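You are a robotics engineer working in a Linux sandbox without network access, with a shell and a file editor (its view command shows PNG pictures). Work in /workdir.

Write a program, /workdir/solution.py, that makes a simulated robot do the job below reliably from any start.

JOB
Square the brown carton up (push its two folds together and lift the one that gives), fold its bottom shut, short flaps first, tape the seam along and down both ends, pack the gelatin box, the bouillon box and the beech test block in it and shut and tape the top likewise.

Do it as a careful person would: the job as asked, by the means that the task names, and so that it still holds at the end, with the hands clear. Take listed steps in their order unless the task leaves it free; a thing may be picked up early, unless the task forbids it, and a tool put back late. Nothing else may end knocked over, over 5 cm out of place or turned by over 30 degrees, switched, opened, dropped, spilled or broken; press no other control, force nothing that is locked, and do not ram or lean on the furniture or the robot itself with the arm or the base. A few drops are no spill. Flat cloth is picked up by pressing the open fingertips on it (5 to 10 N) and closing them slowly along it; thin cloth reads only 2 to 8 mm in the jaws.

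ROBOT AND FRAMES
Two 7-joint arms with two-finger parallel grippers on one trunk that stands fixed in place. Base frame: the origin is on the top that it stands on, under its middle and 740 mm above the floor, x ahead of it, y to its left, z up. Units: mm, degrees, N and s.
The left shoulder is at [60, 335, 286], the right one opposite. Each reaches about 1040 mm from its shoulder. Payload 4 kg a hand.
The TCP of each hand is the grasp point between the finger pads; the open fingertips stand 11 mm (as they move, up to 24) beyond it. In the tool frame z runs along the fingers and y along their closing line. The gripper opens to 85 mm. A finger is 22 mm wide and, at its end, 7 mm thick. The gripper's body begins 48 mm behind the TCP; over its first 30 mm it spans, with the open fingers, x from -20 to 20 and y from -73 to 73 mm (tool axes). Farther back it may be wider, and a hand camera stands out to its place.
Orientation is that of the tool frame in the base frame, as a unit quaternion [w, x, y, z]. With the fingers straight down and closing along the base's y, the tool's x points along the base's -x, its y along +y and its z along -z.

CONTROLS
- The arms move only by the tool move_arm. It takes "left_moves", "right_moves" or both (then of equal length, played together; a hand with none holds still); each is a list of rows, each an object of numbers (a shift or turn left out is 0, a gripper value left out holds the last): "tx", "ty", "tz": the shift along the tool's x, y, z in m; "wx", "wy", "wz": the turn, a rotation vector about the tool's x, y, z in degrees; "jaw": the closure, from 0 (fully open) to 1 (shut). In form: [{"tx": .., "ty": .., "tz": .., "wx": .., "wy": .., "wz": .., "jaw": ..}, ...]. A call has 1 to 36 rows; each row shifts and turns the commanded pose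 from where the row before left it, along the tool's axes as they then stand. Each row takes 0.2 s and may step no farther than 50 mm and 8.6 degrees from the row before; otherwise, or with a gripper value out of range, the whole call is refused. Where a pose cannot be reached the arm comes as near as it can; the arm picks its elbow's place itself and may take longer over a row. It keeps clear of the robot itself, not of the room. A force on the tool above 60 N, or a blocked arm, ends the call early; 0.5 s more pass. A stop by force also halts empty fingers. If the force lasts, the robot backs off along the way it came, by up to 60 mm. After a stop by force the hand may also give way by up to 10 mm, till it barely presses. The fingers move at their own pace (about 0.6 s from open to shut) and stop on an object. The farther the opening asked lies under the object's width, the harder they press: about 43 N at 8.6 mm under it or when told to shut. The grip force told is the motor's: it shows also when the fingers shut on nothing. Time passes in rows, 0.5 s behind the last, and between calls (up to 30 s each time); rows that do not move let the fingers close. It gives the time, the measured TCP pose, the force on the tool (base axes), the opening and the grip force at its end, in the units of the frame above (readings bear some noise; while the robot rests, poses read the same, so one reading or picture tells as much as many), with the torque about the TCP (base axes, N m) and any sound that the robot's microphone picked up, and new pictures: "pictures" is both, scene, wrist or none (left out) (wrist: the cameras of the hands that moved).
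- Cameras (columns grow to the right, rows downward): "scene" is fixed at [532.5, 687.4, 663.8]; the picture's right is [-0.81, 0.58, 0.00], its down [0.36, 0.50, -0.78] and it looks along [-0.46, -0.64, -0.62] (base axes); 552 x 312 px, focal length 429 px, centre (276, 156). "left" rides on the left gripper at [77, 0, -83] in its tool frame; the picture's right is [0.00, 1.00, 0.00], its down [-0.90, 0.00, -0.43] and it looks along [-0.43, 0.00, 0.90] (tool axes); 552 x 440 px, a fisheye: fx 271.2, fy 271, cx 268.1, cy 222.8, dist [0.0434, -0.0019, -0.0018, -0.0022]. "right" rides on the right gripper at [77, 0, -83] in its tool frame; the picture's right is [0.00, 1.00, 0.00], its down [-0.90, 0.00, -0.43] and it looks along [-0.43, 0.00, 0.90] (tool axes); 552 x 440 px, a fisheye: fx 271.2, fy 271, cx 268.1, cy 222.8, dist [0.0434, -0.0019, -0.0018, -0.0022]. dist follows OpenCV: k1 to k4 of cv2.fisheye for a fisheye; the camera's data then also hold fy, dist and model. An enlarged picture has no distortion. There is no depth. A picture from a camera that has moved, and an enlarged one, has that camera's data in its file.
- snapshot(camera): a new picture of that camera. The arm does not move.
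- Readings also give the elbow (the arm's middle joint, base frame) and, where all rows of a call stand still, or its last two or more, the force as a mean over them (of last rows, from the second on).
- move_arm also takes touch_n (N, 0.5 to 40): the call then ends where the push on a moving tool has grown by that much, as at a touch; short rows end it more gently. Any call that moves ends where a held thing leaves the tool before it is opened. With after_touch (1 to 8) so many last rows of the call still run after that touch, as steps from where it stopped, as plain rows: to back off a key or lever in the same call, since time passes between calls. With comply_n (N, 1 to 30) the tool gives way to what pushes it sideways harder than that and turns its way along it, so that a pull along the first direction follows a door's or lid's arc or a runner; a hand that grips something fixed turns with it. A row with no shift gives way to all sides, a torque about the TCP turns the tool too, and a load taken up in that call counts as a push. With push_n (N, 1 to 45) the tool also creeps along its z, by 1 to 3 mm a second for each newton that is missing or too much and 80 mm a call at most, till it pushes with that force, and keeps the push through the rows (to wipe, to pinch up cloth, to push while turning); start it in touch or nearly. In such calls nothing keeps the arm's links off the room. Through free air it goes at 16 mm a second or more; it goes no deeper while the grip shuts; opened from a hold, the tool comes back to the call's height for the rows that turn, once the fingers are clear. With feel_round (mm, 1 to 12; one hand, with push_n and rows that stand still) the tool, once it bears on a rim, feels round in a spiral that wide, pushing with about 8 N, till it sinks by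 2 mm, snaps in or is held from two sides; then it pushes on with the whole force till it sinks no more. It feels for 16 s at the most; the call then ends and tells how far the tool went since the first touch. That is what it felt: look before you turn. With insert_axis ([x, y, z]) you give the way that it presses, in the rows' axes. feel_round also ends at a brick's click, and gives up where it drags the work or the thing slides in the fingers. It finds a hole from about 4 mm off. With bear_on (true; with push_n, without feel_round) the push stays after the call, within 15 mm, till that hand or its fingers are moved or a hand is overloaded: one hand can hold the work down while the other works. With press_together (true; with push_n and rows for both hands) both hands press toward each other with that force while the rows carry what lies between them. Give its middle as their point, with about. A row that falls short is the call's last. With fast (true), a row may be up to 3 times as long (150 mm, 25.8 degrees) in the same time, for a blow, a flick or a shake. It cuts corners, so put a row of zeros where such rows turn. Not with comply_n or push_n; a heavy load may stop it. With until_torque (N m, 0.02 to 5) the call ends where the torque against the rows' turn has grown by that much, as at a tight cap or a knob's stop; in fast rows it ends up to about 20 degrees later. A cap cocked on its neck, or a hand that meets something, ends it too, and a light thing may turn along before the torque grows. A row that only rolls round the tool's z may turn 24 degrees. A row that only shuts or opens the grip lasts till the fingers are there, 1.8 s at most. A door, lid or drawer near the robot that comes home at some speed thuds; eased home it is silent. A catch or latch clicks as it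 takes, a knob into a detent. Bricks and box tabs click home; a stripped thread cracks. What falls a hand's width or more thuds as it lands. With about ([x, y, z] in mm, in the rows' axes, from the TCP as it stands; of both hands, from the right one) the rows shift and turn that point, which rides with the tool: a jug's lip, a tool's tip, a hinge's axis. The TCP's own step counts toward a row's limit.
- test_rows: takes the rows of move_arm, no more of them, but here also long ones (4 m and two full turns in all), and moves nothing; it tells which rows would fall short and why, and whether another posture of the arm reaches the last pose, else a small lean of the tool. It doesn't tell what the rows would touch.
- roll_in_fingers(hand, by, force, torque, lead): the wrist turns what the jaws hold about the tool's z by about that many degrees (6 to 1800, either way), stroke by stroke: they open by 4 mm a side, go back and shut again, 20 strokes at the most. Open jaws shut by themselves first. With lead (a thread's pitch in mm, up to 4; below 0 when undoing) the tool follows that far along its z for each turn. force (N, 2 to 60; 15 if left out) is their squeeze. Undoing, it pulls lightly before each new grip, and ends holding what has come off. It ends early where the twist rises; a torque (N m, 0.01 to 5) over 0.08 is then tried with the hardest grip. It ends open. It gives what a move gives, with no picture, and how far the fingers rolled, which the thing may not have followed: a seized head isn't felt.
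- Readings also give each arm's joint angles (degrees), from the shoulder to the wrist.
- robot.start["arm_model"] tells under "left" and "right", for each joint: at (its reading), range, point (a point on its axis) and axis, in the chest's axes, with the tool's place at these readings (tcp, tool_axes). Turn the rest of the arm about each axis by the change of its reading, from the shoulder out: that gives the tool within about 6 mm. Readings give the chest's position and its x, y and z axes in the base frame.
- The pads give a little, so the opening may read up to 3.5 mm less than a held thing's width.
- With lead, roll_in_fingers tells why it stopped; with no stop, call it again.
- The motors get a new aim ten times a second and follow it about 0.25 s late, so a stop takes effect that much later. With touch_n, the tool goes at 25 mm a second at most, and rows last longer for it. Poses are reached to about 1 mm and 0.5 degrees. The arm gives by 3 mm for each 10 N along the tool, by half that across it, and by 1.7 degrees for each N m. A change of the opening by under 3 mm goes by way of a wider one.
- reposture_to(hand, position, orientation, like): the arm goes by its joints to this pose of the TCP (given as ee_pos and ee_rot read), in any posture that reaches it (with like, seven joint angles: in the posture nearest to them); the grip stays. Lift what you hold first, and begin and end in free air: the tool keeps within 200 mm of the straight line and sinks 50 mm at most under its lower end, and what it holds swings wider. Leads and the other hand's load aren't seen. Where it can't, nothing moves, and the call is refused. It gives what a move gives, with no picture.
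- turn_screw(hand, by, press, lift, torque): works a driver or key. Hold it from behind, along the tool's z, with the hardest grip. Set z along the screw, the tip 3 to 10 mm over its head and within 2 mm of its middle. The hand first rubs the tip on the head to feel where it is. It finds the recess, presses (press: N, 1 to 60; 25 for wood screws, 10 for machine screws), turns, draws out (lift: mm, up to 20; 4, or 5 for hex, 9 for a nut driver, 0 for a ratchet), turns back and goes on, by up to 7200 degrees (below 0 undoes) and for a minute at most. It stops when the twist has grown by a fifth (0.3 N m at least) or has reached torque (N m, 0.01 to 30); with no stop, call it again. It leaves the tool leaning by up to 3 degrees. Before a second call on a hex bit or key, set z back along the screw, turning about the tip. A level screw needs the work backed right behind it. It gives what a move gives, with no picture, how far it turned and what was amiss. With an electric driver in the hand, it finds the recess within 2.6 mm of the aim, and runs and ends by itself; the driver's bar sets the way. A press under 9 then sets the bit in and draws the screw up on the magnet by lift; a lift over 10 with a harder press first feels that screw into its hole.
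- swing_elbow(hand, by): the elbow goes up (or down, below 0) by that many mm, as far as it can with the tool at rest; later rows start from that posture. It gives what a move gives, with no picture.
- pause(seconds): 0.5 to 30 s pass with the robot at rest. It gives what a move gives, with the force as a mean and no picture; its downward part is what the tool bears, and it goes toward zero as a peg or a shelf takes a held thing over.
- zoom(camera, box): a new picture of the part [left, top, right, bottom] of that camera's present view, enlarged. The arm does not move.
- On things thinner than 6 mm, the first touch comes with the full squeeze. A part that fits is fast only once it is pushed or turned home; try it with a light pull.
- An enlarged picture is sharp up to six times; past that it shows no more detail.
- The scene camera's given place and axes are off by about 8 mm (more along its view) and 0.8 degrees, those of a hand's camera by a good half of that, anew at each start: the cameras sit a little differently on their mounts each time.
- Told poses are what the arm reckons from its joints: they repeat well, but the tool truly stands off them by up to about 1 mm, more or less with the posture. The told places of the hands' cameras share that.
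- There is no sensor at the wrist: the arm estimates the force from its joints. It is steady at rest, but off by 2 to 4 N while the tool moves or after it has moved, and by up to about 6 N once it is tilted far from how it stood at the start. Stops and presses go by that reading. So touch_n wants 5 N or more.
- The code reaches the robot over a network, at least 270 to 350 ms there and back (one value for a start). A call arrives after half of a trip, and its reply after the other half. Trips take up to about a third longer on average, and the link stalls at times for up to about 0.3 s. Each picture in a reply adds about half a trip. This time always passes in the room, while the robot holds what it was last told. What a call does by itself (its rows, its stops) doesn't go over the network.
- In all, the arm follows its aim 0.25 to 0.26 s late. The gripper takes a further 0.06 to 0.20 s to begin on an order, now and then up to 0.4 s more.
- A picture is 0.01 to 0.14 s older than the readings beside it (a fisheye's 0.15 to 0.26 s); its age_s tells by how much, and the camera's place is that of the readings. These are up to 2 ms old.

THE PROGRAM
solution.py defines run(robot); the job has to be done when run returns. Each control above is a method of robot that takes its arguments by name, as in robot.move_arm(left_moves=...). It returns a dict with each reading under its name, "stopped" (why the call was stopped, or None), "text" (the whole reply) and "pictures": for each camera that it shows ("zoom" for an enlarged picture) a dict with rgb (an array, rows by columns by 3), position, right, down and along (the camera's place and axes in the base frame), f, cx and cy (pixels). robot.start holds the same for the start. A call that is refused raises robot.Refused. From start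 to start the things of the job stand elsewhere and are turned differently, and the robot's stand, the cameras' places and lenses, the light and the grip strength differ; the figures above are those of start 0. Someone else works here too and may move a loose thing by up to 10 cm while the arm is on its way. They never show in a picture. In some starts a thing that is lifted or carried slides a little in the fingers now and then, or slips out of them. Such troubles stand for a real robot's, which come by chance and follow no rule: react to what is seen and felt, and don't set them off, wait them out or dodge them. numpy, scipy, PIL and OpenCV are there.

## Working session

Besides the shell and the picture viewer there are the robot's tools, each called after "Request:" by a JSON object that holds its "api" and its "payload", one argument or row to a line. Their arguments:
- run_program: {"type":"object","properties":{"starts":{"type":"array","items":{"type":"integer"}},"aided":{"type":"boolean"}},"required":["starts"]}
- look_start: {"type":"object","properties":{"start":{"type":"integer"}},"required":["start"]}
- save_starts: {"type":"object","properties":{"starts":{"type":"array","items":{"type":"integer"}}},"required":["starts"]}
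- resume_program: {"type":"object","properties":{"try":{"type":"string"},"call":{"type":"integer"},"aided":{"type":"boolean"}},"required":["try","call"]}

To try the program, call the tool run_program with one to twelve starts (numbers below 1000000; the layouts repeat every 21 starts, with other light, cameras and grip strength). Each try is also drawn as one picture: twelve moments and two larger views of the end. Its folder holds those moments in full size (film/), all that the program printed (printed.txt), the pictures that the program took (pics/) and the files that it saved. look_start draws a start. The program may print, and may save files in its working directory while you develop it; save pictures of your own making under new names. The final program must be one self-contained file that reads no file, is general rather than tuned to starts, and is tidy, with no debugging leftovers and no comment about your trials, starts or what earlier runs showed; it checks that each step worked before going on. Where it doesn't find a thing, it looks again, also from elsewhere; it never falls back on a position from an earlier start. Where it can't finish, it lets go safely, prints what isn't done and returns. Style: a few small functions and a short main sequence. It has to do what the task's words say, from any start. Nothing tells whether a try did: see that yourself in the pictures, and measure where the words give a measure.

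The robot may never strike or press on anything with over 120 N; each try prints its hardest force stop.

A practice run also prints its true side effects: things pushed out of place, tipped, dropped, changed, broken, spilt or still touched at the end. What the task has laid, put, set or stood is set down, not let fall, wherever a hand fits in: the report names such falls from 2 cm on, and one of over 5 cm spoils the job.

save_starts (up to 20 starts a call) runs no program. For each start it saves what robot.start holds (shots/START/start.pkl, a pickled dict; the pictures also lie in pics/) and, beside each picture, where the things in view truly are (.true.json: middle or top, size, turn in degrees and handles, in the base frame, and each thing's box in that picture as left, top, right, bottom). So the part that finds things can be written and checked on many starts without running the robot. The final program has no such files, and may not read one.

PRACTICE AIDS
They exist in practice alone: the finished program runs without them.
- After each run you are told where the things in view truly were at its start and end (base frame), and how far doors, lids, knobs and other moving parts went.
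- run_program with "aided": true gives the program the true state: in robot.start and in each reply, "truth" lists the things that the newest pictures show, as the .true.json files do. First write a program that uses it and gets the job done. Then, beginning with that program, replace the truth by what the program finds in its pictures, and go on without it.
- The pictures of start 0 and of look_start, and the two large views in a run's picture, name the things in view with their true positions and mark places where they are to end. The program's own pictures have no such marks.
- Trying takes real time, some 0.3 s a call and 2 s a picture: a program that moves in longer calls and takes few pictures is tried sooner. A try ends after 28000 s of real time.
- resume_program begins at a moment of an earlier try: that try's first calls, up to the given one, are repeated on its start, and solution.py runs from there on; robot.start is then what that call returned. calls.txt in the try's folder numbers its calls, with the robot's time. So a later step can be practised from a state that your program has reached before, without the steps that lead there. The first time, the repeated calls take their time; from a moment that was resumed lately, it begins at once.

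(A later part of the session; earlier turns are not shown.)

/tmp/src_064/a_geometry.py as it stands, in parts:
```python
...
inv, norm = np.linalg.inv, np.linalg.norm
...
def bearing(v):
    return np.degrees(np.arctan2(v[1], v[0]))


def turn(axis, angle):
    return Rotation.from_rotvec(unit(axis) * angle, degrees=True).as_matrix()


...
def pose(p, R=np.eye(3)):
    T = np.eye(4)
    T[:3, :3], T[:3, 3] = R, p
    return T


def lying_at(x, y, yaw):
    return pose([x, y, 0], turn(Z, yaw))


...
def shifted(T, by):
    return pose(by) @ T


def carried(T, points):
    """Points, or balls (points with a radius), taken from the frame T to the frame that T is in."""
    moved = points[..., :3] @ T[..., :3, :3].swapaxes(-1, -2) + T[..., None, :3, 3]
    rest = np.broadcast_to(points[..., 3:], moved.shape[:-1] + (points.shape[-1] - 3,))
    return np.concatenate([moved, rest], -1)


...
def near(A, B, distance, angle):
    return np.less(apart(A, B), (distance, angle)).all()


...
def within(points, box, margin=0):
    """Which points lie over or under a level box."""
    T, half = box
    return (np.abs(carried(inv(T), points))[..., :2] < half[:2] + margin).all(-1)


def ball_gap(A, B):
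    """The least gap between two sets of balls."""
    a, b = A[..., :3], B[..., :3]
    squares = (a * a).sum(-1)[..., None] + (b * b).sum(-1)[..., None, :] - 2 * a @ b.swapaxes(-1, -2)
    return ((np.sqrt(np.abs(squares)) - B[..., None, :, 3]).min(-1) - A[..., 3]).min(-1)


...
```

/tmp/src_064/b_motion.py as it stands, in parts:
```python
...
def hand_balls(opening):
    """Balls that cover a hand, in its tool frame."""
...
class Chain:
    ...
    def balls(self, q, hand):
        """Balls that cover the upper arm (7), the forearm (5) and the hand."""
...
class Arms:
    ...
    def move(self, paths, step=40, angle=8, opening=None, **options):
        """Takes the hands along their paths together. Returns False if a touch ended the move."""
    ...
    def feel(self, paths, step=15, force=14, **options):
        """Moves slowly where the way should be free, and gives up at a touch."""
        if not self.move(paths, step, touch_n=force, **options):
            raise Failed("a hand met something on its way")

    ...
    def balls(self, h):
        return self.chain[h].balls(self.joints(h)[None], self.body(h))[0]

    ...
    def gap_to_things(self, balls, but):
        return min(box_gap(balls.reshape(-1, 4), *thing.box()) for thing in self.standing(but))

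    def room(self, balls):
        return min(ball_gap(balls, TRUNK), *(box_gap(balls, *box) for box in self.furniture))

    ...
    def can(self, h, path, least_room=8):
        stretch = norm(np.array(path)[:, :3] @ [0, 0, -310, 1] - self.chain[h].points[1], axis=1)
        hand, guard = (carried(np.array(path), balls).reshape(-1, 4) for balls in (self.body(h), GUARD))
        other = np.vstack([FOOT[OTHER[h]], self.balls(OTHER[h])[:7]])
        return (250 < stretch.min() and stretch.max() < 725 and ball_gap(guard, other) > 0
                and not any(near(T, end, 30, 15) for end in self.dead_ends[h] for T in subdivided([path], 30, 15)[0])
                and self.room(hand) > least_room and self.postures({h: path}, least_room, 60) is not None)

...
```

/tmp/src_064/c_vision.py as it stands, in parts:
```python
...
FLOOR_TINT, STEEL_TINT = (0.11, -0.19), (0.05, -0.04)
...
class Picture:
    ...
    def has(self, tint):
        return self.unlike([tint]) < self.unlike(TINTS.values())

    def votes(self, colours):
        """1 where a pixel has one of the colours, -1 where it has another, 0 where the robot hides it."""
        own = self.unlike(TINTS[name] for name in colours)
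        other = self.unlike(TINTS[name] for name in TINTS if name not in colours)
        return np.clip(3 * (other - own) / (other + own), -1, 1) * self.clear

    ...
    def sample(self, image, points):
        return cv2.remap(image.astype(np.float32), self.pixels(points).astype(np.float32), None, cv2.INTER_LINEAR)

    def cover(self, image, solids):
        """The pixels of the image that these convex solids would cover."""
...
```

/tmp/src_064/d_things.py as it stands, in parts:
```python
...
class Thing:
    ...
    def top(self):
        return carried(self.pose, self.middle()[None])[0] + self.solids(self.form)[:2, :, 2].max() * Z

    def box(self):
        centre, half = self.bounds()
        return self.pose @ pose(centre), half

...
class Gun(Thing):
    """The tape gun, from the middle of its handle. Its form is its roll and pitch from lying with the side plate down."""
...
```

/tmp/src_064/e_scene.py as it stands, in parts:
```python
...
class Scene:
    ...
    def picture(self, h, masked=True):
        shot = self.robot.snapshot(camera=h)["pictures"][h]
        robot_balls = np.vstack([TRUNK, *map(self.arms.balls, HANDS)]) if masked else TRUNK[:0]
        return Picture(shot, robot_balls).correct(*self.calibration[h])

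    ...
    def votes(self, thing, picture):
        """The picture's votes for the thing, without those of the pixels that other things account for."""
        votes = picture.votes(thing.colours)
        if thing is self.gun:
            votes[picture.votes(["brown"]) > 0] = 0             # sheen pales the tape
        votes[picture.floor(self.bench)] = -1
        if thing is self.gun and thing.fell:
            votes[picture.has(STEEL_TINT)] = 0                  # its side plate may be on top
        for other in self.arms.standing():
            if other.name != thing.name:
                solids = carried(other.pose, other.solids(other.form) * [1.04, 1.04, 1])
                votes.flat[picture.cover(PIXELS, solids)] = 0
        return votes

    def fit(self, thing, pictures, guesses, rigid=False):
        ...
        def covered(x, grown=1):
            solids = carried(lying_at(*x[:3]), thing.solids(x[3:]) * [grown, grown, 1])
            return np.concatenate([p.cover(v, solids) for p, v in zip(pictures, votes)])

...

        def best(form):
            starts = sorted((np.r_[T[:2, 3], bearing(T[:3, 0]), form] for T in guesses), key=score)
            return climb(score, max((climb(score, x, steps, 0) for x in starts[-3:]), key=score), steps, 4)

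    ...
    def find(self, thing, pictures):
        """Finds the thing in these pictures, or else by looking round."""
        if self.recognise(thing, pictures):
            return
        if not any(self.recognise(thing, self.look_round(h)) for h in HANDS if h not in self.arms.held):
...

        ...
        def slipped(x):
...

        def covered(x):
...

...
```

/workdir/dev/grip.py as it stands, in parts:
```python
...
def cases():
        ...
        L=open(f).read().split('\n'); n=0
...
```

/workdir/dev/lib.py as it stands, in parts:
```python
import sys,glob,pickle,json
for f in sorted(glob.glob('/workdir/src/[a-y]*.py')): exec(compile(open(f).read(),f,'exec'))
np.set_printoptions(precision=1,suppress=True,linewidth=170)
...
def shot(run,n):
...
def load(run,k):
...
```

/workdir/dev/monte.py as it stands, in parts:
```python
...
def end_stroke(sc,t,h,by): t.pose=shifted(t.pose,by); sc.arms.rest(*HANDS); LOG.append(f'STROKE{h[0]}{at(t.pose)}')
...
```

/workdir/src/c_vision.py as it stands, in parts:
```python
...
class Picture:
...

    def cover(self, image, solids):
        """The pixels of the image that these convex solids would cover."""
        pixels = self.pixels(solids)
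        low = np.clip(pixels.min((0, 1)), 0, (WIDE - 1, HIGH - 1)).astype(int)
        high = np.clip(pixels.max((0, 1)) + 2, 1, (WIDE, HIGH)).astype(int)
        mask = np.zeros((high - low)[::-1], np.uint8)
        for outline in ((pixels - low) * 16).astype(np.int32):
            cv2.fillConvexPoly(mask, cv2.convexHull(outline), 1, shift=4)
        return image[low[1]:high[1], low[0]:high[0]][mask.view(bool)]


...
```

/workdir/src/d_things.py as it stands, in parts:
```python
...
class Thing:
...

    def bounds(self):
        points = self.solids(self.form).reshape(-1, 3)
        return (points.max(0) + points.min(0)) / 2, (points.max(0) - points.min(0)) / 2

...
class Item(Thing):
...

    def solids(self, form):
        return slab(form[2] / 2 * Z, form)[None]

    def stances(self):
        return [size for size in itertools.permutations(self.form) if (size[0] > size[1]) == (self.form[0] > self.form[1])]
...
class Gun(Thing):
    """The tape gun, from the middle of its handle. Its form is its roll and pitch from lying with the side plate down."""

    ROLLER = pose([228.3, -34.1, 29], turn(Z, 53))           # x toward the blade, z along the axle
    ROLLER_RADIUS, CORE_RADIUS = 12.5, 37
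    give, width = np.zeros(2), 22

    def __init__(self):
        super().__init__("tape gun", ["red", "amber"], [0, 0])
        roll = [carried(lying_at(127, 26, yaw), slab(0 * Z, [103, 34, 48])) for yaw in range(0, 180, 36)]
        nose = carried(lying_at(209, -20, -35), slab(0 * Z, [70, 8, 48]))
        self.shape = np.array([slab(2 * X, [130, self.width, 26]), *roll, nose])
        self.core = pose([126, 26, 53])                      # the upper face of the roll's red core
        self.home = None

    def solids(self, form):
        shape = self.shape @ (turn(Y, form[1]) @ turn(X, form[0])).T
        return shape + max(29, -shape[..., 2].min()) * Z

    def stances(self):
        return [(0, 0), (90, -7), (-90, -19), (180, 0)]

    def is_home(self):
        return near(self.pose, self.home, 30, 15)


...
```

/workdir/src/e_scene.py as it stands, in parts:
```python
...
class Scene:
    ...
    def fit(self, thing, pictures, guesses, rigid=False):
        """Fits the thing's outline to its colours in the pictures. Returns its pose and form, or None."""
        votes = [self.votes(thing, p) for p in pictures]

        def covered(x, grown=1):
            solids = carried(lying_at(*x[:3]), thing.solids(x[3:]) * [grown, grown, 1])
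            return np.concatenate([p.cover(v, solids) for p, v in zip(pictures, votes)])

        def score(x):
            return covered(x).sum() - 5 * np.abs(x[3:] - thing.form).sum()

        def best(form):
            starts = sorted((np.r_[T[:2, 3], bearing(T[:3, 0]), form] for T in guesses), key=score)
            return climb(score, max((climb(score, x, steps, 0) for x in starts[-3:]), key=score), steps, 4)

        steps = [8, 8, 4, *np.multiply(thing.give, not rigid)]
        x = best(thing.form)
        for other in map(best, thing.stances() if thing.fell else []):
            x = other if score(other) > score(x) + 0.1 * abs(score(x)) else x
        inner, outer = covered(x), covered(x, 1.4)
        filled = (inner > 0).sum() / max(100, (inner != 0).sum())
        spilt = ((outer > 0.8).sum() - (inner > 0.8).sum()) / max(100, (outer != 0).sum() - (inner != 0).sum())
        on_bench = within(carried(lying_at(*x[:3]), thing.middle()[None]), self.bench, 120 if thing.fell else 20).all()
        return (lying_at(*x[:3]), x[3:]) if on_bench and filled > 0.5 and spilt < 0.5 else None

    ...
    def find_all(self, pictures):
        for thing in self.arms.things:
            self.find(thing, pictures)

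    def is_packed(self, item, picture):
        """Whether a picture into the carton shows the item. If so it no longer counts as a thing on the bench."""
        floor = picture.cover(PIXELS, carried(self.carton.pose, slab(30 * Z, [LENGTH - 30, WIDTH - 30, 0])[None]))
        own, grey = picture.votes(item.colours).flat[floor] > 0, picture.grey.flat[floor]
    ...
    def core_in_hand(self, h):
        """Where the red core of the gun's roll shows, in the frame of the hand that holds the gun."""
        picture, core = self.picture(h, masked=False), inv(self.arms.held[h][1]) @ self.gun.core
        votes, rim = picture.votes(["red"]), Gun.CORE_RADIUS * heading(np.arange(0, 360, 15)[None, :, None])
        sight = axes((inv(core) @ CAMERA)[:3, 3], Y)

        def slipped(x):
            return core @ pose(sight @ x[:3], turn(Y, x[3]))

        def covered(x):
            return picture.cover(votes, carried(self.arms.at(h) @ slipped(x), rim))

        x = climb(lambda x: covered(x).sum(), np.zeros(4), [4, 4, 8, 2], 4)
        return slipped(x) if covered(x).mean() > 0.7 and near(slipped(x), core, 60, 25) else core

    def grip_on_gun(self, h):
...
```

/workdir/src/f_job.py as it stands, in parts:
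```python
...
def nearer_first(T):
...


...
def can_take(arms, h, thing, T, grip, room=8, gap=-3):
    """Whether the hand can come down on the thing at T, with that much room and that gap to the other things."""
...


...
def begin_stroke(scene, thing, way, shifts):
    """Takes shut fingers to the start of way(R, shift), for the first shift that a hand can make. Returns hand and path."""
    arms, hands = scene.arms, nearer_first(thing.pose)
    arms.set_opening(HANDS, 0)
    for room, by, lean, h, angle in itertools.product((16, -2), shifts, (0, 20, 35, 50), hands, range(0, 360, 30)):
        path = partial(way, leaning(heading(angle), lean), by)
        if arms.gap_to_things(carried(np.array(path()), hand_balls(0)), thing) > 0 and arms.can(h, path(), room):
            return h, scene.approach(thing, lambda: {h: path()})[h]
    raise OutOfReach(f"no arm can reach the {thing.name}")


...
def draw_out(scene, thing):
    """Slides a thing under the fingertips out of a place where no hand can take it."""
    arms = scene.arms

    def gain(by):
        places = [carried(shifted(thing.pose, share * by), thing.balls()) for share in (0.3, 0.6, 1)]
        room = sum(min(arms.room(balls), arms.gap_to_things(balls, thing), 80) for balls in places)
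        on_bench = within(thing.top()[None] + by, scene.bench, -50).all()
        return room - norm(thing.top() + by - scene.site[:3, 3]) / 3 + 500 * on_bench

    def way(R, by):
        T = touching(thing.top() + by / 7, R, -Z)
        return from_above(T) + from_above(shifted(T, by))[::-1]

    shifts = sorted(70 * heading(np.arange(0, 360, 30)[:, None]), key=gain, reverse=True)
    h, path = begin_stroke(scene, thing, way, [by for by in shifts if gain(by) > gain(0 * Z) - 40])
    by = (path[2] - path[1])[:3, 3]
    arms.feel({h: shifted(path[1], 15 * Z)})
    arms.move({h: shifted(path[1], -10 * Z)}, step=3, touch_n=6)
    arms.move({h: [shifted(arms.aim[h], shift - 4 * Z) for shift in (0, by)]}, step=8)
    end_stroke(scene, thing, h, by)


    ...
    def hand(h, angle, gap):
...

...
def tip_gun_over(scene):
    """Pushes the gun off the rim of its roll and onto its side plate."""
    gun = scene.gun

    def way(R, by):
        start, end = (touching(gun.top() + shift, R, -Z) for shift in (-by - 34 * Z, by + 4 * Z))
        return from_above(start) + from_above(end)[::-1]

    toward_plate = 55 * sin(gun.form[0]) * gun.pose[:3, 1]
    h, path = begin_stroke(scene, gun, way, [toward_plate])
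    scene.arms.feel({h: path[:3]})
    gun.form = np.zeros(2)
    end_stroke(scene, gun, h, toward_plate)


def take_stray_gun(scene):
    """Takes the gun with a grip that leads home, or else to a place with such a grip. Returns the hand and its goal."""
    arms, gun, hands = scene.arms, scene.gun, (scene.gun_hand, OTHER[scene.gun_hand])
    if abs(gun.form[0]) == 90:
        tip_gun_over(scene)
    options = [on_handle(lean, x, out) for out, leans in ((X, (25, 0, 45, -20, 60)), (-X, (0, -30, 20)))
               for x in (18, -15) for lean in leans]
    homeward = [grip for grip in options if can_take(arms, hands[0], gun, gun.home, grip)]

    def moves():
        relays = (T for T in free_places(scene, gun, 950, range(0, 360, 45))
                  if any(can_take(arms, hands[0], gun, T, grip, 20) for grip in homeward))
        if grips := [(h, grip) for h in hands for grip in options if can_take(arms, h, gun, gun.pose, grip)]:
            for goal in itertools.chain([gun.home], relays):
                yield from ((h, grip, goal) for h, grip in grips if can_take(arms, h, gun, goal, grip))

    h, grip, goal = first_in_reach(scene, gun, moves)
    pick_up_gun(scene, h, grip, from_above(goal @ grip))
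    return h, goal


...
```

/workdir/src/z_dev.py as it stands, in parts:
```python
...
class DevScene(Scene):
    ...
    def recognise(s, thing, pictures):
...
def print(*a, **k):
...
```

View /tmp/v.png

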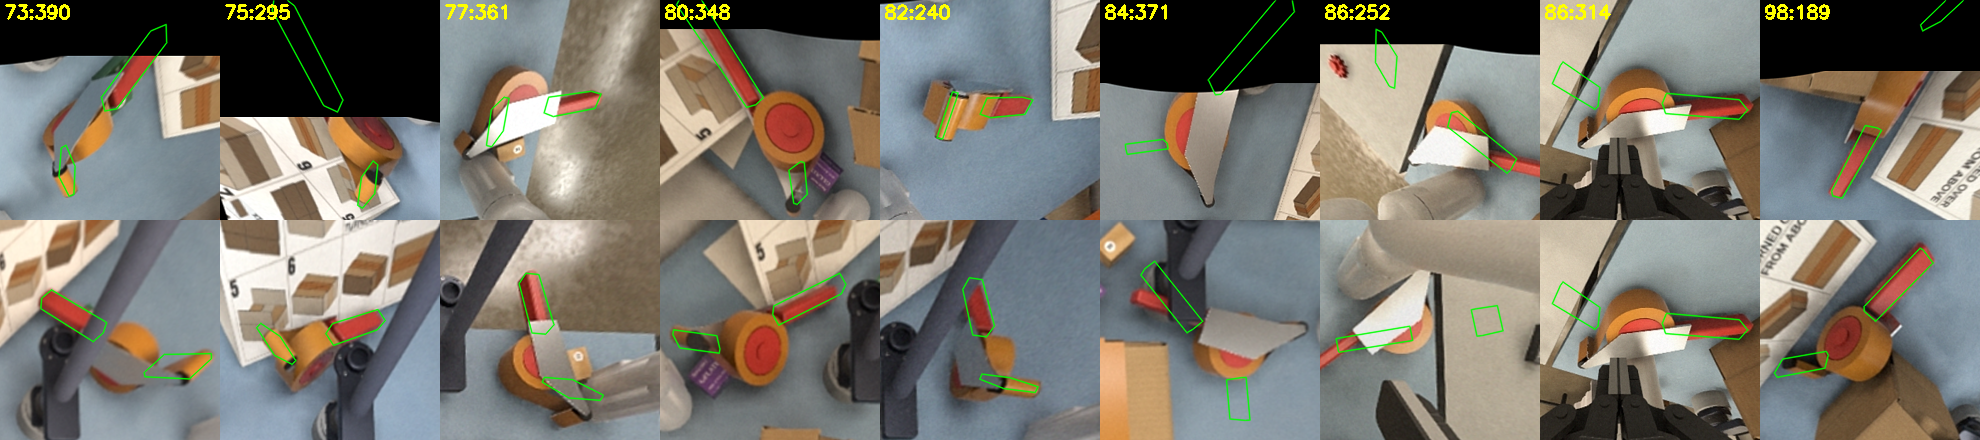

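```bash
cd /workdir; for r in 056_start12 056_start14 057_start33 057_start35 059_start44 061_start55 062_start70; do echo "== $r"; grep -n "" runs/$r/log.txt | grep -B3 -m1 "left the tool\|gun left the fingers" >/dev/null; python3 - $r <<'E'
import sys,re
L=open(f'/workdir/runs/{sys.argv[1]}/log.txt').read().split('\n')
i=next(i for i,l in enumerate(L) if 'gun left the fingers' in l)
print(*[l[:60] for l in L[:i] if l.startswith('  #')][-2:],sep='\n')
print(*[re.sub(r'\[\d+,.*?\]|q=\[.*?\]','',l)[:70] for l in L[i:] if l.startswith('see tape gun')][:1])
E
done; sed -n '/^STEP 1 /,/MISHAP/p' runs/065_start84/log.txt | tail -8 | cut -c1-150;  sed -n '/^STEP 2 /,/MISHAP/p' runs/065_start79/log.txt | tail -8 | cut -c1-150
```

```text
== 056_start12
  #224 t=665 hop l[259 275 238] q=[ -45   44 -105  119 -148 
  #225 t=668 hop l[214  53 345] q=[ -34   60 -125  118 -147 
see tape gun  ok=True  0.6s at [-824.1  518. ] -146.0 [] ERR [675.5 94
== 056_start14
  #254 t=790 hop r[339  93 938] q=[149  -6  75  39  22  56  
  #255 t=796 hop r[256 118 905] q=[143  -2  59  38  29  66 -

== 057_start33
  #236 t=776 l[-316.9  431.7   30.9] F[ 1 -3  3] w=22.0/26
  #237 t=779 l[-317.   431.8  138.2] F[ 1 -3  2] w=0.0/21 st
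see tape gun  ok=True  1.4s at [-296.5  458.8] -128.4 []
== 057_start35
  #184 t=572 l[231.3   7.1 193.5] F[ 3 -2 13] w=86.8/4
  #186 t=577 hop r[ 199 -544  395] q=[  6 -49  40 116  16  6
see tape gun  ok=False  3.8s
== 059_start44
  #269 t=818 hop r[ 267 -363  137] q=[-80  35 -23 135 149 -5
  #270 t=820 hop r[ 157 -459   92] q=[-113   43   -3  136  1
see tape gun  ok=True  1.1s at [ 212.6 -351.9] 34.5 [-1.] ERR [ 68.9 1
== 061_start55
  #213 t=670 r[306.2 -90.8 203.2] F[ 1 -3  9] w=35.1/1
  #215 t=678 hop l[-143  343  106] q=[ 90 -81 -80 131 -44  7
see tape gun  ok=True  3.2s at [-237.5  421.3] -82.0 [0. 0.]
== 062_start70
  #470 t=1383 r[295.8 -88.1 128.9] F[1 1 9] w=36.1/1
  #472 t=1393 hop l[-126  293   68] q=[ 69 -82 -90 128 -45  
see tape gun  ok=True  3.4s at [-192.   350.3] -86.5 [0. 0.]
see gelatin box [23] ok=True 0.2s at [  57.5 -192.5] -5.0 [85. 54. 30.]
  #24 t=109 l[  57.  -192.6   51.5] F[0 0 1] w=85.3/0
  #25 t=113 l[  57.5 -192.4   30. ] F[-1  1  1] w=85.3/0
  #26 t=115 l[  57.4 -192.4   30. ] F[0 1 0] w=59.2/0
  #27 t=117 l[  57.4 -192.4   30. ] F[0 1 0] w=54.0/1
  #28 t=119 l[  57.3 -192.6   30.5] F[0 1 0] w=51.7/9
  #29 t=121 l[  57.2 -192.5  139.8] F[ 0 -1 -2] w=47.6/0 stopped in row 6 (left hand): the held thing left the tool
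MISHAP the gelatin box left the fingers. set_aside shift_item pick_up shift move check_hold
  #25 t=104 l[ 109.6 -172.2  142.2] F[-1 -2 -1] w=78.8/0
  #26 t=108 l[ 109.5 -172.7   53.2] F[-1 -1  0] w=78.8/0
  #27 t=112 l[ 109.5 -172.9   32. ] F[-1 -1  1] w=78.8/0
  #28 t=114 l[ 109.7 -173.    32.2] F[-1 -1  1] w=50.8/0
  #29 t=116 l[ 109.7 -172.9   32.3] F[-1 -1  1] w=46.0/0
  #30 t=118 l[ 109.2 -173.5   32.5] F[ 0 -1  4] w=43.2/14
  #31 t=120 l[ 109.2 -173.1  142.2] F[ 0 -2  0] w=40.4/0 heard: thud
MISHAP the bouillon box left the fingers. set_aside shift_item pick_up shift move check_hold
```

```bash
cd /workdir; show(){ grep -E "^  #($2) " runs/065_start$1/log.txt | cut -c1-110; echo; }; show 82 "29[0-2]|32[89]|330"; show 80 "39[5-7]|430|461|492"; show 98 "24[0-2]"; show 84 "46[6-8]"; cat > /tmp/plate.py <<'E'
exec(open('/workdir/dev/lib.py').read())
run='065_start76'
L=[re.match(r'see tape gun (\[.*?\]) ok=True .* at \[(.*?)\] (\S+) \[(.*?)\]',l) for l in open(f'/workdir/runs/{run}/log.txt')]
ims=[]
for m in [m for m in L if m and '180' in m[4] and len(eval(m[1]))==1][-3:]:
    p=shot(run,eval(m[1])[0]); T=lying_at(*map(float,m[2].split()),float(m[3]))
    G=np.dstack([*np.meshgrid(np.arange(-80,260,.5),-np.arange(-80,100,.5)),np.full((360,680),58.)])
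    im=p.sample(p.rgb,carried(T,G)).astype(np.uint8)
    for x in range(-50,260,50): cv2.line(im,(2*(x+80),0),(2*(x+80),360),(0,255,0),1)
    for y in range(-50,100,50): cv2.line(im,(0,2*(y+80)),(680,2*(y+80)),(0,255,0),1)
    ims.append(im[:,160:])
n=[int(f[-7:-4]) for f in sorted(glob.glob('/workdir/runs/065_start82/shot*.pkl')) if 285<int(f[-7:-4])<293][0]
ims.append(cv2.resize(pickle.load(open(f'/workdir/runs/065_start82/shot{n}.pkl','rb'))[1]['rgb'],(452,360)))
cv2.imwrite('/tmp/v.png',np.hstack(ims[1:])[...,::-1])
E
python3 /tmp/plate.py
```

```text
  #290 t=915 hop r[-78 224 184] q=[  76   59  -71   68 -126  -87   42] off=1 
  #292 t=922 r[-70.3 219.5  84.6] F[ 2 -1  0] w=0.0/22 stopped in row 10 (right hand): the force on the tool c
  #328 t=1063 hop r[-75 215 184] q=[-110  -68   89   74 -111  -97   35] off=1 
  #330 t=1071 r[-66.7 209.6  85.5] F[ 2 -1  1] w=0.0/24 stopped in row 10 (right hand): the force on the tool 

  #395 t=1326 hop l[ -46 -173  186] q=[  90   36  -21   82   13   64 -143] off=2 
  #397 t=1331 l[ -36.2 -172.8  134.6] F[-2  2  2] w=0.0/18 stopped in row 5 (left hand): the force on the tool
  #430 t=1444 l[ -30.2 -171.7  113.3] F[-2  0  0] w=0.0/16 stopped in row 7 (left hand): the force on the tool
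  #461 t=1550 l[ -56.1 -175.1  101.3] F[-5 -2  4] w=0.0/17 stopped in row 7 (left hand): the force on the tool
  #492 t=1658 l[ -41.9 -183.5  105.3] F[-1  2  4] w=0.0/18 stopped in row 7 (left hand): the force on the tool

  #240 t=746 hop r[334 -55 188] q=[-94 -47 -84 119 -66  86 -58] off=1 
  #242 t=751 r[337.7 -52.6 143. ] F[-1 -3  2] w=0.0/25 stopped in row 5 (right hand): the force on the tool ch

  #466 t=1437 hop r[ 94  91 186] q=[  48   35  -57  100   32   63 -116] off=3 
  #468 t=1443 r[98.2 92.3 97.1] F[2 1 1] w=0.0/18 stopped in row 7 (right hand): the force on the tool changed
```

View /tmp/v.png

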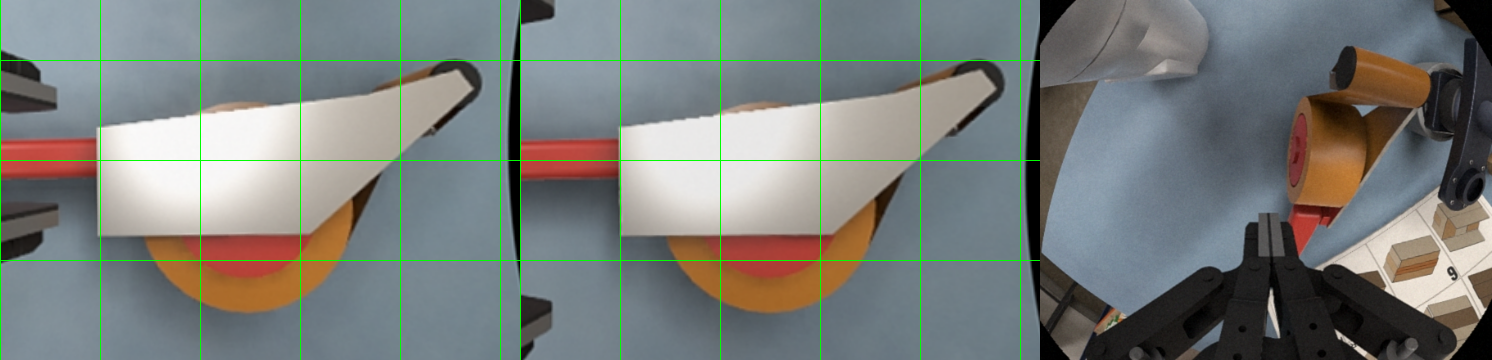

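```bash
cd /workdir; export OMP_NUM_THREADS=1; cp -r src /tmp/src_065; cat > dev/rep.py <<'E'
import glob
def rep(a,b):
    fs=[f for f in glob.glob('/workdir/src/[a-y]*.py') if a in open(f).read()]
    assert len(fs)==1 and open(fs[0]).read().count(a)==1,(a,fs)
    s=open(fs[0]).read(); open(fs[0],'w').write(s.replace(a,b))
E
python3 - <<'E'
import sys; sys.path.insert(0,'dev'); from rep import rep
rep('''    ROLLER_RADIUS, CORE_RADIUS = 12.5, 37
''','''    ROLLER_RADIUS, CORE_RADIUS = 12.5, 37
    PLATE = np.array([[49, -16, -28], [49, 37, -28], [156, 37, -28], [236, -36, -28], [229, -43, -28]])
''')
rep('''    def solids(self, form):
        shape = self.shape @ (turn(Y, form[1]) @ turn(X, form[0])).T
        return shape + max(29, -shape[..., 2].min()) * Z
''','''    def resting(self, form):
        R = turn(Y, form[1]) @ turn(X, form[0])
        return pose(max(29, -(self.shape @ R[2]).min()) * Z, R)

    def solids(self, form):
        return carried(self.resting(form), self.shape)

    def stands_on_rim(self):
        return abs(self.form[0]) == 90
''')
rep('''        votes = [self.votes(thing, p) for p in pictures]

''','''        votes = [self.votes(thing, p) for p in pictures]
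        steel = [(2 * p.has(STEEL_TINT) - 1) * p.clear - v for p, v in zip(pictures, votes) if thing is self.gun and thing.fell]

''')
rep('''        def score(x):
            return covered(x).sum() - 5 * np.abs(x[3:] - thing.form).sum()
''','''        def plate_shows(x):
            T = lying_at(*x[:3]) @ thing.resting(x[3:])
            return sum(p.cover(v, carried(T, Gun.PLATE[None])).sum() for p, v in zip(pictures, steel)
                       if (inv(T) @ p.pose)[2, 3] < Gun.PLATE[0, 2])

        def score(x):
            return covered(x).sum() + (plate_shows(x) if steel else 0) - 5 * np.abs(x[3:] - thing.form).sum()
''')
rep('''        return slipped(x) if covered(x).mean() > 0.7 and near(slipped(x), core, 60, 25) else core
''','''        seen = covered(x)
        return slipped(x) if seen.sum() > 0.7 * seen.size and near(slipped(x), core, 60, 25) else core
''')
rep('''        for thing in self.arms.things:
            self.find(thing, pictures)
''','''        for thing in self.arms.things:
            if thing in self.items and self.gun.fell and within(thing.top()[None], self.gun.box(), 30).all():
                self.recognise(thing, pictures)                 # it may be hidden till the gun is taken off it
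            else:
                self.find(thing, pictures)
''')
rep('''        if arms.gap_to_things(carried(np.array(path()), hand_balls(0)), thing) > 0 and arms.can(h, path(), room):
''','''        hand = carried(np.array(path()), shut)
        if (arms.gap_to_things(hand, thing) > 0 and ball_gap(hand[1, shut[:, 2] < -40], carried(thing.pose, thing.balls())) > 8
                and arms.can(h, path(), room)):
''')
rep('''    arms, hands = scene.arms, nearer_first(thing.pose)
''','''    arms, hands, shut = scene.arms, nearer_first(thing.pose), hand_balls(0)
''')
rep('''    arms.feel({h: shifted(path[1], 15 * Z)})
    arms.move({h: shifted(path[1], -10 * Z)}, step=3, touch_n=6)
''','''    arms.feel({h: shifted(path[1], 75 * Z)})
    if arms.move({h: shifted(path[1], 15 * Z)}, step=5, touch_n=11):        # it may lie on top of something
        arms.move({h: shifted(path[1], -10 * Z)}, step=3, touch_n=6)
''')
rep('''    """Pushes the gun off the rim of its roll and onto its side plate."""''','''    """Pushes the gun off the rim of its roll, if possible onto its side plate."""''')
rep('''    h, path = begin_stroke(scene, gun, way, [toward_plate])
    scene.arms.feel({h: path[:3]})
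    gun.form = np.zeros(2)
    end_stroke(scene, gun, h, toward_plate)
''','''    balls = carried(gun.pose, gun.balls())
    h, path = begin_stroke(scene, gun, way, [by for by in (toward_plate, -toward_plate)
                                             if scene.arms.room(carried(pose(by), balls)) > 0])
    scene.arms.feel({h: path[:3]})
    gun.form = np.zeros(2)
    end_stroke(scene, gun, h, (path[2] - path[1])[:3, 3] * [0.5, 0.5, 0])
''')
rep('''    if abs(gun.form[0]) == 90:
        tip_gun_over(scene)
''','''    if gun.stands_on_rim():
        with suppress(OutOfReach):
            tip_gun_over(scene)
''')
rep('''        if grips := [(h, grip) for h in hands for grip in options if can_take(arms, h, gun, gun.pose, grip)]:
''','''        if grips := [(h, grip) for h in hands for grip in options
                     if not gun.stands_on_rim() and can_take(arms, h, gun, gun.pose, grip)]:
''')
E
cat > /tmp/gv.py <<'E'
exec(open('/workdir/dev/lib.py').read())
import time
for a in sys.argv[1:]:
    st,n,k=a.split(':'); run='065_start'+st; sc=load(run,10); g=sc.gun; g.fell=True
    C=[c for c in pickle.load(open(f'/workdir/runs/{run}/cases.pkl','rb')) if c['name']=='tape gun' and c['shots'][0]>int(n)][:int(k)]
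    g.pose,g.form=C[0]['before']; out=[]
    for c in C:
        ps=[shot(run,i) for i in c['shots']]; t=time.time(); ok=sc.recognise(g,ps)
        out.append(f"{c['shots'][0]}/{len(ps)} "+(f"{g.pose[0,3]:.0f},{g.pose[1,3]:.0f},{bearing(g.pose[:3,0]):.0f} r{g.form[0]:.0f}" if ok else 'no'))
    print(st,*out,f'{time.time()-t:.0f}s',sep=' | ',flush=True)
E
(python3 /tmp/gv.py 77:361:2 84:371:5 86:252:4 76:294:3 79:266:2 > /tmp/g0.txt 2>&1 & python3 /tmp/gv.py 73:390:1 73:271:2 75:231:3 82:240:2 98:189:3 80:348:2 77:237:2 > /tmp/g1.txt 2>&1; wait); cat /tmp/g0.txt /tmp/g1.txt
```

```text
77 | 373/8 no | 394/1 no | 2s
84 | 380/8 no | 424/1 34,-12,46 r0 | 429/1 -16,33,22 r0 | 437/1 7,13,30 r0 | 447/8 32,-9,70 r180 | 8s
86 | 264/8 no | 282/4 212,519,165 r180 | 315/1 215,277,129 r180 | 324/8 184,404,113 r180 | 8s
76 | 303/8 131,-196,-28 r-90 | 324/1 223,-38,114 r0 | 329/1 116,-55,58 r180 | 1s
79 | 280/8 131,-96,-10 r0 | 298/4 332,-370,-117 r-90 | 4s
73 | 402/8 no | 15s
73 | 282/8 -49,189,-19 r0 | 301/1 -47,189,-20 r0 | 1s
75 | 241/8 no | 259/4 no | 298/8 -203,39,-78 r0 | 7s
82 | 250/8 -197,182,-7 r-90 | 291/1 -194,183,-9 r-90 | 1s
98 | 199/8 no | 241/1 464,-209,72 r180 | 251/8 528,6,-102 r180 | 15s
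80 | 358/8 -127,-80,-61 r0 | 396/1 -121,-83,-57 r0 | 1s
77 | 250/8 no | 290/1 no | 2s
```

```bash
cd /workdir; export OMP_NUM_THREADS=1; python3 - <<'E'
import sys; sys.path.insert(0,'dev'); from rep import rep
rep('''    def cover(self, image, solids):
        """The pixels of the image that these convex solids would cover."""
''','''    def cover(self, image, solids, screens=()):
        """The pixels of the image that these convex solids would cover, where the screens do not hide them."""
''')
rep('''        for outline in ((pixels - low) * 16).astype(np.int32):
            cv2.fillConvexPoly(mask, cv2.convexHull(outline), 1, shift=4)
''','''        for shows, outlines in (1, pixels), (0, map(self.pixels, screens)):
            for outline in outlines:
                cv2.fillConvexPoly(mask, cv2.convexHull(np.int32((outline - low) * 16)), shows, shift=4)
''')
rep('''        if thing is self.gun and thing.fell:
            votes[picture.has(STEEL_TINT)] = 0                  # its side plate may be on top
''','')
s=open('src/e_scene.py').read()
i,j=s.index("        steel = [(2"),s.index("        def best(form)")
s=s[:i]+'''        steel = [(0.6 * p.has(STEEL_TINT) - 0.3) * (v < 0) - (v > 0) for p, v in zip(pictures, votes)]

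        def covered(x, grown=1):
            T = lying_at(*x[:3])
            solids = carried(T, thing.solids(x[3:]) * [grown, grown, 1])
            return np.concatenate([p.cover(v, solids, thing.plates(T, x[3:], p)) for p, v in zip(pictures, votes)])

        def score(x):
            plates = sum(p.cover(v, plate[None]).sum() for p, v in zip(pictures, steel)
                         for plate in thing.plates(lying_at(*x[:3]), x[3:], p))
            return covered(x).sum() + plates - 5 * np.abs(x[3:] - thing.form).sum()

'''+s[j:]
open('src/e_scene.py','w').write(s)
rep('''    def bounds(self):
''','''    def plates(self, T, form, picture):
        """The steel faces that it would turn to the camera at T."""
        return []

    def bounds(self):
''')
rep('''    def stands_on_rim(self):
''','''    def plates(self, T, form, picture):
        T = T @ self.resting(form)
        return [carried(T, self.PLATE)] if (picture.pose - T)[:3, 3] @ T[:3, 2] < self.PLATE[0, 2] else []

    def stands_on_rim(self):
''')
E
cat > /tmp/gv.sh <<'E'
export OMP_NUM_THREADS=1
(python3 /tmp/gv.py 77:361:2 84:371:5 86:252:4 76:294:3 79:266:2 > /tmp/g0.txt 2>&1 & python3 /tmp/gv.py 73:390:1 73:271:2 75:231:3 82:240:2 98:189:3 80:348:2 77:237:2 > /tmp/g1.txt 2>&1; wait); cat /tmp/g0.txt /tmp/g1.txt
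E
bash /tmp/gv.sh
```

```text
77 | 373/8 no | 394/1 58,149,10 r90 | 1s
84 | 380/8 151,-155,17 r-90 | 424/1 39,-13,71 r180 | 429/1 38,-10,71 r180 | 437/1 41,-13,72 r180 | 447/8 34,-9,69 r180 | 8s
86 | 264/8 225,238,-74 r90 | 282/4 213,272,126 r180 | 315/1 215,276,129 r180 | 324/8 212,273,126 r180 | 9s
76 | 303/8 129,-190,-25 r-90 | 324/1 166,45,-112 r-90 | 329/1 225,10,-104 r-90 | 2s
79 | 280/8 123,-93,-9 r0 | 298/4 344,-271,98 r0 | 5s
73 | 402/8 124,-96,-7 r0 | 8s
73 | 282/8 -50,191,-19 r0 | 301/1 -47,190,-20 r0 | 1s
75 | 241/8 -202,51,-82 r0 | 259/4 -199,20,-83 r0 | 298/8 -195,35,-56 r-90 | 8s
82 | 250/8 -198,181,-6 r-90 | 291/1 -194,183,-10 r-90 | 1s
98 | 199/8 338,-171,83 r0 | 241/1 344,-160,84 r0 | 251/8 338,-168,83 r0 | 9s
80 | 358/8 -122,-80,-62 r0 | 396/1 -117,-88,-55 r0 | 1s
77 | 250/8 no | 290/1 no | 2s
```

```bash
cd /workdir; diff -ru /tmp/src_065 src | head -400
```

```text
diff -ru /tmp/src_065/c_vision.py src/c_vision.py
--- /tmp/src_065/c_vision.py	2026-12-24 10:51:36.891491326 +0000
+++ src/c_vision.py	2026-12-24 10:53:57.056284008 +0000
@@ -62,14 +62,15 @@
     def sample(self, image, points):
         return cv2.remap(image.astype(np.float32), self.pixels(points).astype(np.float32), None, cv2.INTER_LINEAR)
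 
-    def cover(self, image, solids):
-        """The pixels of the image that these convex solids would cover."""
+    def cover(self, image, solids, screens=()):
+        """The pixels of the image that these convex solids would cover, where the screens do not hide them."""
         pixels = self.pixels(solids)
         low = np.clip(pixels.min((0, 1)), 0, (WIDE - 1, HIGH - 1)).astype(int)
         high = np.clip(pixels.max((0, 1)) + 2, 1, (WIDE, HIGH)).astype(int)
         mask = np.zeros((high - low)[::-1], np.uint8)
-        for outline in ((pixels - low) * 16).astype(np.int32):
-            cv2.fillConvexPoly(mask, cv2.convexHull(outline), 1, shift=4)
+        for shows, outlines in (1, pixels), (0, map(self.pixels, screens)):
+            for outline in outlines:
+                cv2.fillConvexPoly(mask, cv2.convexHull(np.int32((outline - low) * 16)), shows, shift=4)
         return image[low[1]:high[1], low[0]:high[0]][mask.view(bool)]
 
 
diff -ru /tmp/src_065/d_things.py src/d_things.py
--- /tmp/src_065/d_things.py	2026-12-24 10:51:36.891509406 +0000
+++ src/d_things.py	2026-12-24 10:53:57.058645261 +0000
@@ -22,6 +22,10 @@
         """The forms that it may be found in after a fall, the likeliest first."""
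         return [self.form]
 
+    def plates(self, T, form, picture):
+        """The steel faces that it would turn to the camera at T."""
+        return []
+
     def bounds(self):
         points = self.solids(self.form).reshape(-1, 3)
         return (points.max(0) + points.min(0)) / 2, (points.max(0) - points.min(0)) / 2
@@ -73,6 +77,7 @@
 
     ROLLER = pose([228.3, -34.1, 29], turn(Z, 53))           # x toward the blade, z along the axle
     ROLLER_RADIUS, CORE_RADIUS = 12.5, 37
+    PLATE = np.array([[49, -16, -28], [49, 37, -28], [156, 37, -28], [236, -36, -28], [229, -43, -28]])
     give, width = np.zeros(2), 22
 
     def __init__(self):
@@ -83,9 +88,19 @@
         self.core = pose([126, 26, 53])                      # the upper face of the roll's red core
         self.home = None
 
+    def resting(self, form):
+        R = turn(Y, form[1]) @ turn(X, form[0])
+        return pose(max(29, -(self.shape @ R[2]).min()) * Z, R)
+
     def solids(self, form):
-        shape = self.shape @ (turn(Y, form[1]) @ turn(X, form[0])).T
-        return shape + max(29, -shape[..., 2].min()) * Z
+        return carried(self.resting(form), self.shape)
+
+    def plates(self, T, form, picture):
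+        T = T @ self.resting(form)
+        return [carried(T, self.PLATE)] if (picture.pose - T)[:3, 3] @ T[:3, 2] < self.PLATE[0, 2] else []
+
+    def stands_on_rim(self):
+        return abs(self.form[0]) == 90
 
     def stances(self):
         return [(0, 0), (90, -7), (-90, -19), (180, 0)]
diff -ru /tmp/src_065/e_scene.py src/e_scene.py
--- /tmp/src_065/e_scene.py	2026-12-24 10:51:36.891570166 +0000
+++ src/e_scene.py	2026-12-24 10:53:57.057319009 +0000
@@ -117,8 +117,6 @@
         if thing is self.gun:
             votes[picture.votes(["brown"]) > 0] = 0             # sheen pales the tape
         votes[picture.floor(self.bench)] = -1
-        if thing is self.gun and thing.fell:
-            votes[picture.has(STEEL_TINT)] = 0                  # its side plate may be on top
         for other in self.arms.standing():
             if other.name != thing.name:
                 solids = carried(other.pose, other.solids(other.form) * [1.04, 1.04, 1])
@@ -128,13 +126,17 @@
     def fit(self, thing, pictures, guesses, rigid=False):
         """Fits the thing's outline to its colours in the pictures. Returns its pose and form, or None."""
         votes = [self.votes(thing, p) for p in pictures]
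+        steel = [(0.6 * p.has(STEEL_TINT) - 0.3) * (v < 0) - (v > 0) for p, v in zip(pictures, votes)]
 
         def covered(x, grown=1):
-            solids = carried(lying_at(*x[:3]), thing.solids(x[3:]) * [grown, grown, 1])
-            return np.concatenate([p.cover(v, solids) for p, v in zip(pictures, votes)])
+            T = lying_at(*x[:3])
+            solids = carried(T, thing.solids(x[3:]) * [grown, grown, 1])
+            return np.concatenate([p.cover(v, solids, thing.plates(T, x[3:], p)) for p, v in zip(pictures, votes)])
 
         def score(x):
-            return covered(x).sum() - 5 * np.abs(x[3:] - thing.form).sum()
+            plates = sum(p.cover(v, plate[None]).sum() for p, v in zip(pictures, steel)
+                         for plate in thing.plates(lying_at(*x[:3]), x[3:], p))
+            return covered(x).sum() + plates - 5 * np.abs(x[3:] - thing.form).sum()
 
         def best(form):
             starts = sorted((np.r_[T[:2, 3], bearing(T[:3, 0]), form] for T in guesses), key=score)
@@ -193,7 +195,10 @@
 
     def find_all(self, pictures):
         for thing in self.arms.things:
-            self.find(thing, pictures)
+            if thing in self.items and self.gun.fell and within(thing.top()[None], self.gun.box(), 30).all():
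+                self.recognise(thing, pictures)                 # it may be hidden till the gun is taken off it
+            else:
+                self.find(thing, pictures)
 
     def is_packed(self, item, picture):
         """Whether a picture into the carton shows the item. If so it no longer counts as a thing on the bench."""
@@ -218,7 +223,8 @@
             return picture.cover(votes, carried(self.arms.at(h) @ slipped(x), rim))
 
         x = climb(lambda x: covered(x).sum(), np.zeros(4), [4, 4, 8, 2], 4)
-        return slipped(x) if covered(x).mean() > 0.7 and near(slipped(x), core, 60, 25) else core
+        seen = covered(x)
+        return slipped(x) if seen.sum() > 0.7 * seen.size and near(slipped(x), core, 60, 25) else core
 
     def grip_on_gun(self, h):
         """Looks how the gun sits in the hand, as it may slide and tip between the fingers."""
diff -ru /tmp/src_065/f_job.py src/f_job.py
--- /tmp/src_065/f_job.py	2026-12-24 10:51:36.891543646 +0000
+++ src/f_job.py	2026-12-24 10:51:36.949938123 +0000
@@ -120,11 +120,13 @@
 
 def begin_stroke(scene, thing, way, shifts):
     """Takes shut fingers to the start of way(R, shift), for the first shift that a hand can make. Returns hand and path."""
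-    arms, hands = scene.arms, nearer_first(thing.pose)
+    arms, hands, shut = scene.arms, nearer_first(thing.pose), hand_balls(0)
     arms.set_opening(HANDS, 0)
     for room, by, lean, h, angle in itertools.product((16, -2), shifts, (0, 20, 35, 50), hands, range(0, 360, 30)):
         path = partial(way, leaning(heading(angle), lean), by)
-        if arms.gap_to_things(carried(np.array(path()), hand_balls(0)), thing) > 0 and arms.can(h, path(), room):
+        hand = carried(np.array(path()), shut)
+        if (arms.gap_to_things(hand, thing) > 0 and ball_gap(hand[1, shut[:, 2] < -40], carried(thing.pose, thing.balls())) > 8
+                and arms.can(h, path(), room)):
             return h, scene.approach(thing, lambda: {h: path()})[h]
     raise OutOfReach(f"no arm can reach the {thing.name}")
 
@@ -153,8 +155,9 @@
     shifts = sorted(70 * heading(np.arange(0, 360, 30)[:, None]), key=gain, reverse=True)
     h, path = begin_stroke(scene, thing, way, [by for by in shifts if gain(by) > gain(0 * Z) - 40])
     by = (path[2] - path[1])[:3, 3]
-    arms.feel({h: shifted(path[1], 15 * Z)})
-    arms.move({h: shifted(path[1], -10 * Z)}, step=3, touch_n=6)
+    arms.feel({h: shifted(path[1], 75 * Z)})
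+    if arms.move({h: shifted(path[1], 15 * Z)}, step=5, touch_n=11):        # it may lie on top of something
+        arms.move({h: shifted(path[1], -10 * Z)}, step=3, touch_n=6)
     arms.move({h: [shifted(arms.aim[h], shift - 4 * Z) for shift in (0, by)]}, step=8)
     end_stroke(scene, thing, h, by)
 
@@ -641,7 +644,7 @@
 
 
 def tip_gun_over(scene):
-    """Pushes the gun off the rim of its roll and onto its side plate."""
+    """Pushes the gun off the rim of its roll, if possible onto its side plate."""
     gun = scene.gun
 
     def way(R, by):
@@ -649,17 +652,20 @@
         return from_above(start) + from_above(end)[::-1]
 
     toward_plate = 55 * sin(gun.form[0]) * gun.pose[:3, 1]
-    h, path = begin_stroke(scene, gun, way, [toward_plate])
+    balls = carried(gun.pose, gun.balls())
+    h, path = begin_stroke(scene, gun, way, [by for by in (toward_plate, -toward_plate)
+                                             if scene.arms.room(carried(pose(by), balls)) > 0])
     scene.arms.feel({h: path[:3]})
     gun.form = np.zeros(2)
-    end_stroke(scene, gun, h, toward_plate)
+    end_stroke(scene, gun, h, (path[2] - path[1])[:3, 3] * [0.5, 0.5, 0])
 
 
 def take_stray_gun(scene):
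     """Takes the gun with a grip that leads home, or else to a place with such a grip. Returns the hand and its goal."""
     arms, gun, hands = scene.arms, scene.gun, (scene.gun_hand, OTHER[scene.gun_hand])
-    if abs(gun.form[0]) == 90:
-        tip_gun_over(scene)
+    if gun.stands_on_rim():
+        with suppress(OutOfReach):
+            tip_gun_over(scene)
     options = [on_handle(lean, x, out) for out, leans in ((X, (25, 0, 45, -20, 60)), (-X, (0, -30, 20)))
                for x in (18, -15) for lean in leans]
     homeward = [grip for grip in options if can_take(arms, hands[0], gun, gun.home, grip)]
@@ -667,7 +673,8 @@
     def moves():
         relays = (T for T in free_places(scene, gun, 950, range(0, 360, 45))
                   if any(can_take(arms, hands[0], gun, T, grip, 20) for grip in homeward))
-        if grips := [(h, grip) for h in hands for grip in options if can_take(arms, h, gun, gun.pose, grip)]:
+        if grips := [(h, grip) for h in hands for grip in options
+                     if not gun.stands_on_rim() and can_take(arms, h, gun, gun.pose, grip)]:
             for goal in itertools.chain([gun.home], relays):
                 yield from ((h, grip, goal) for h, grip in grips if can_take(arms, h, gun, goal, grip))
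 
```

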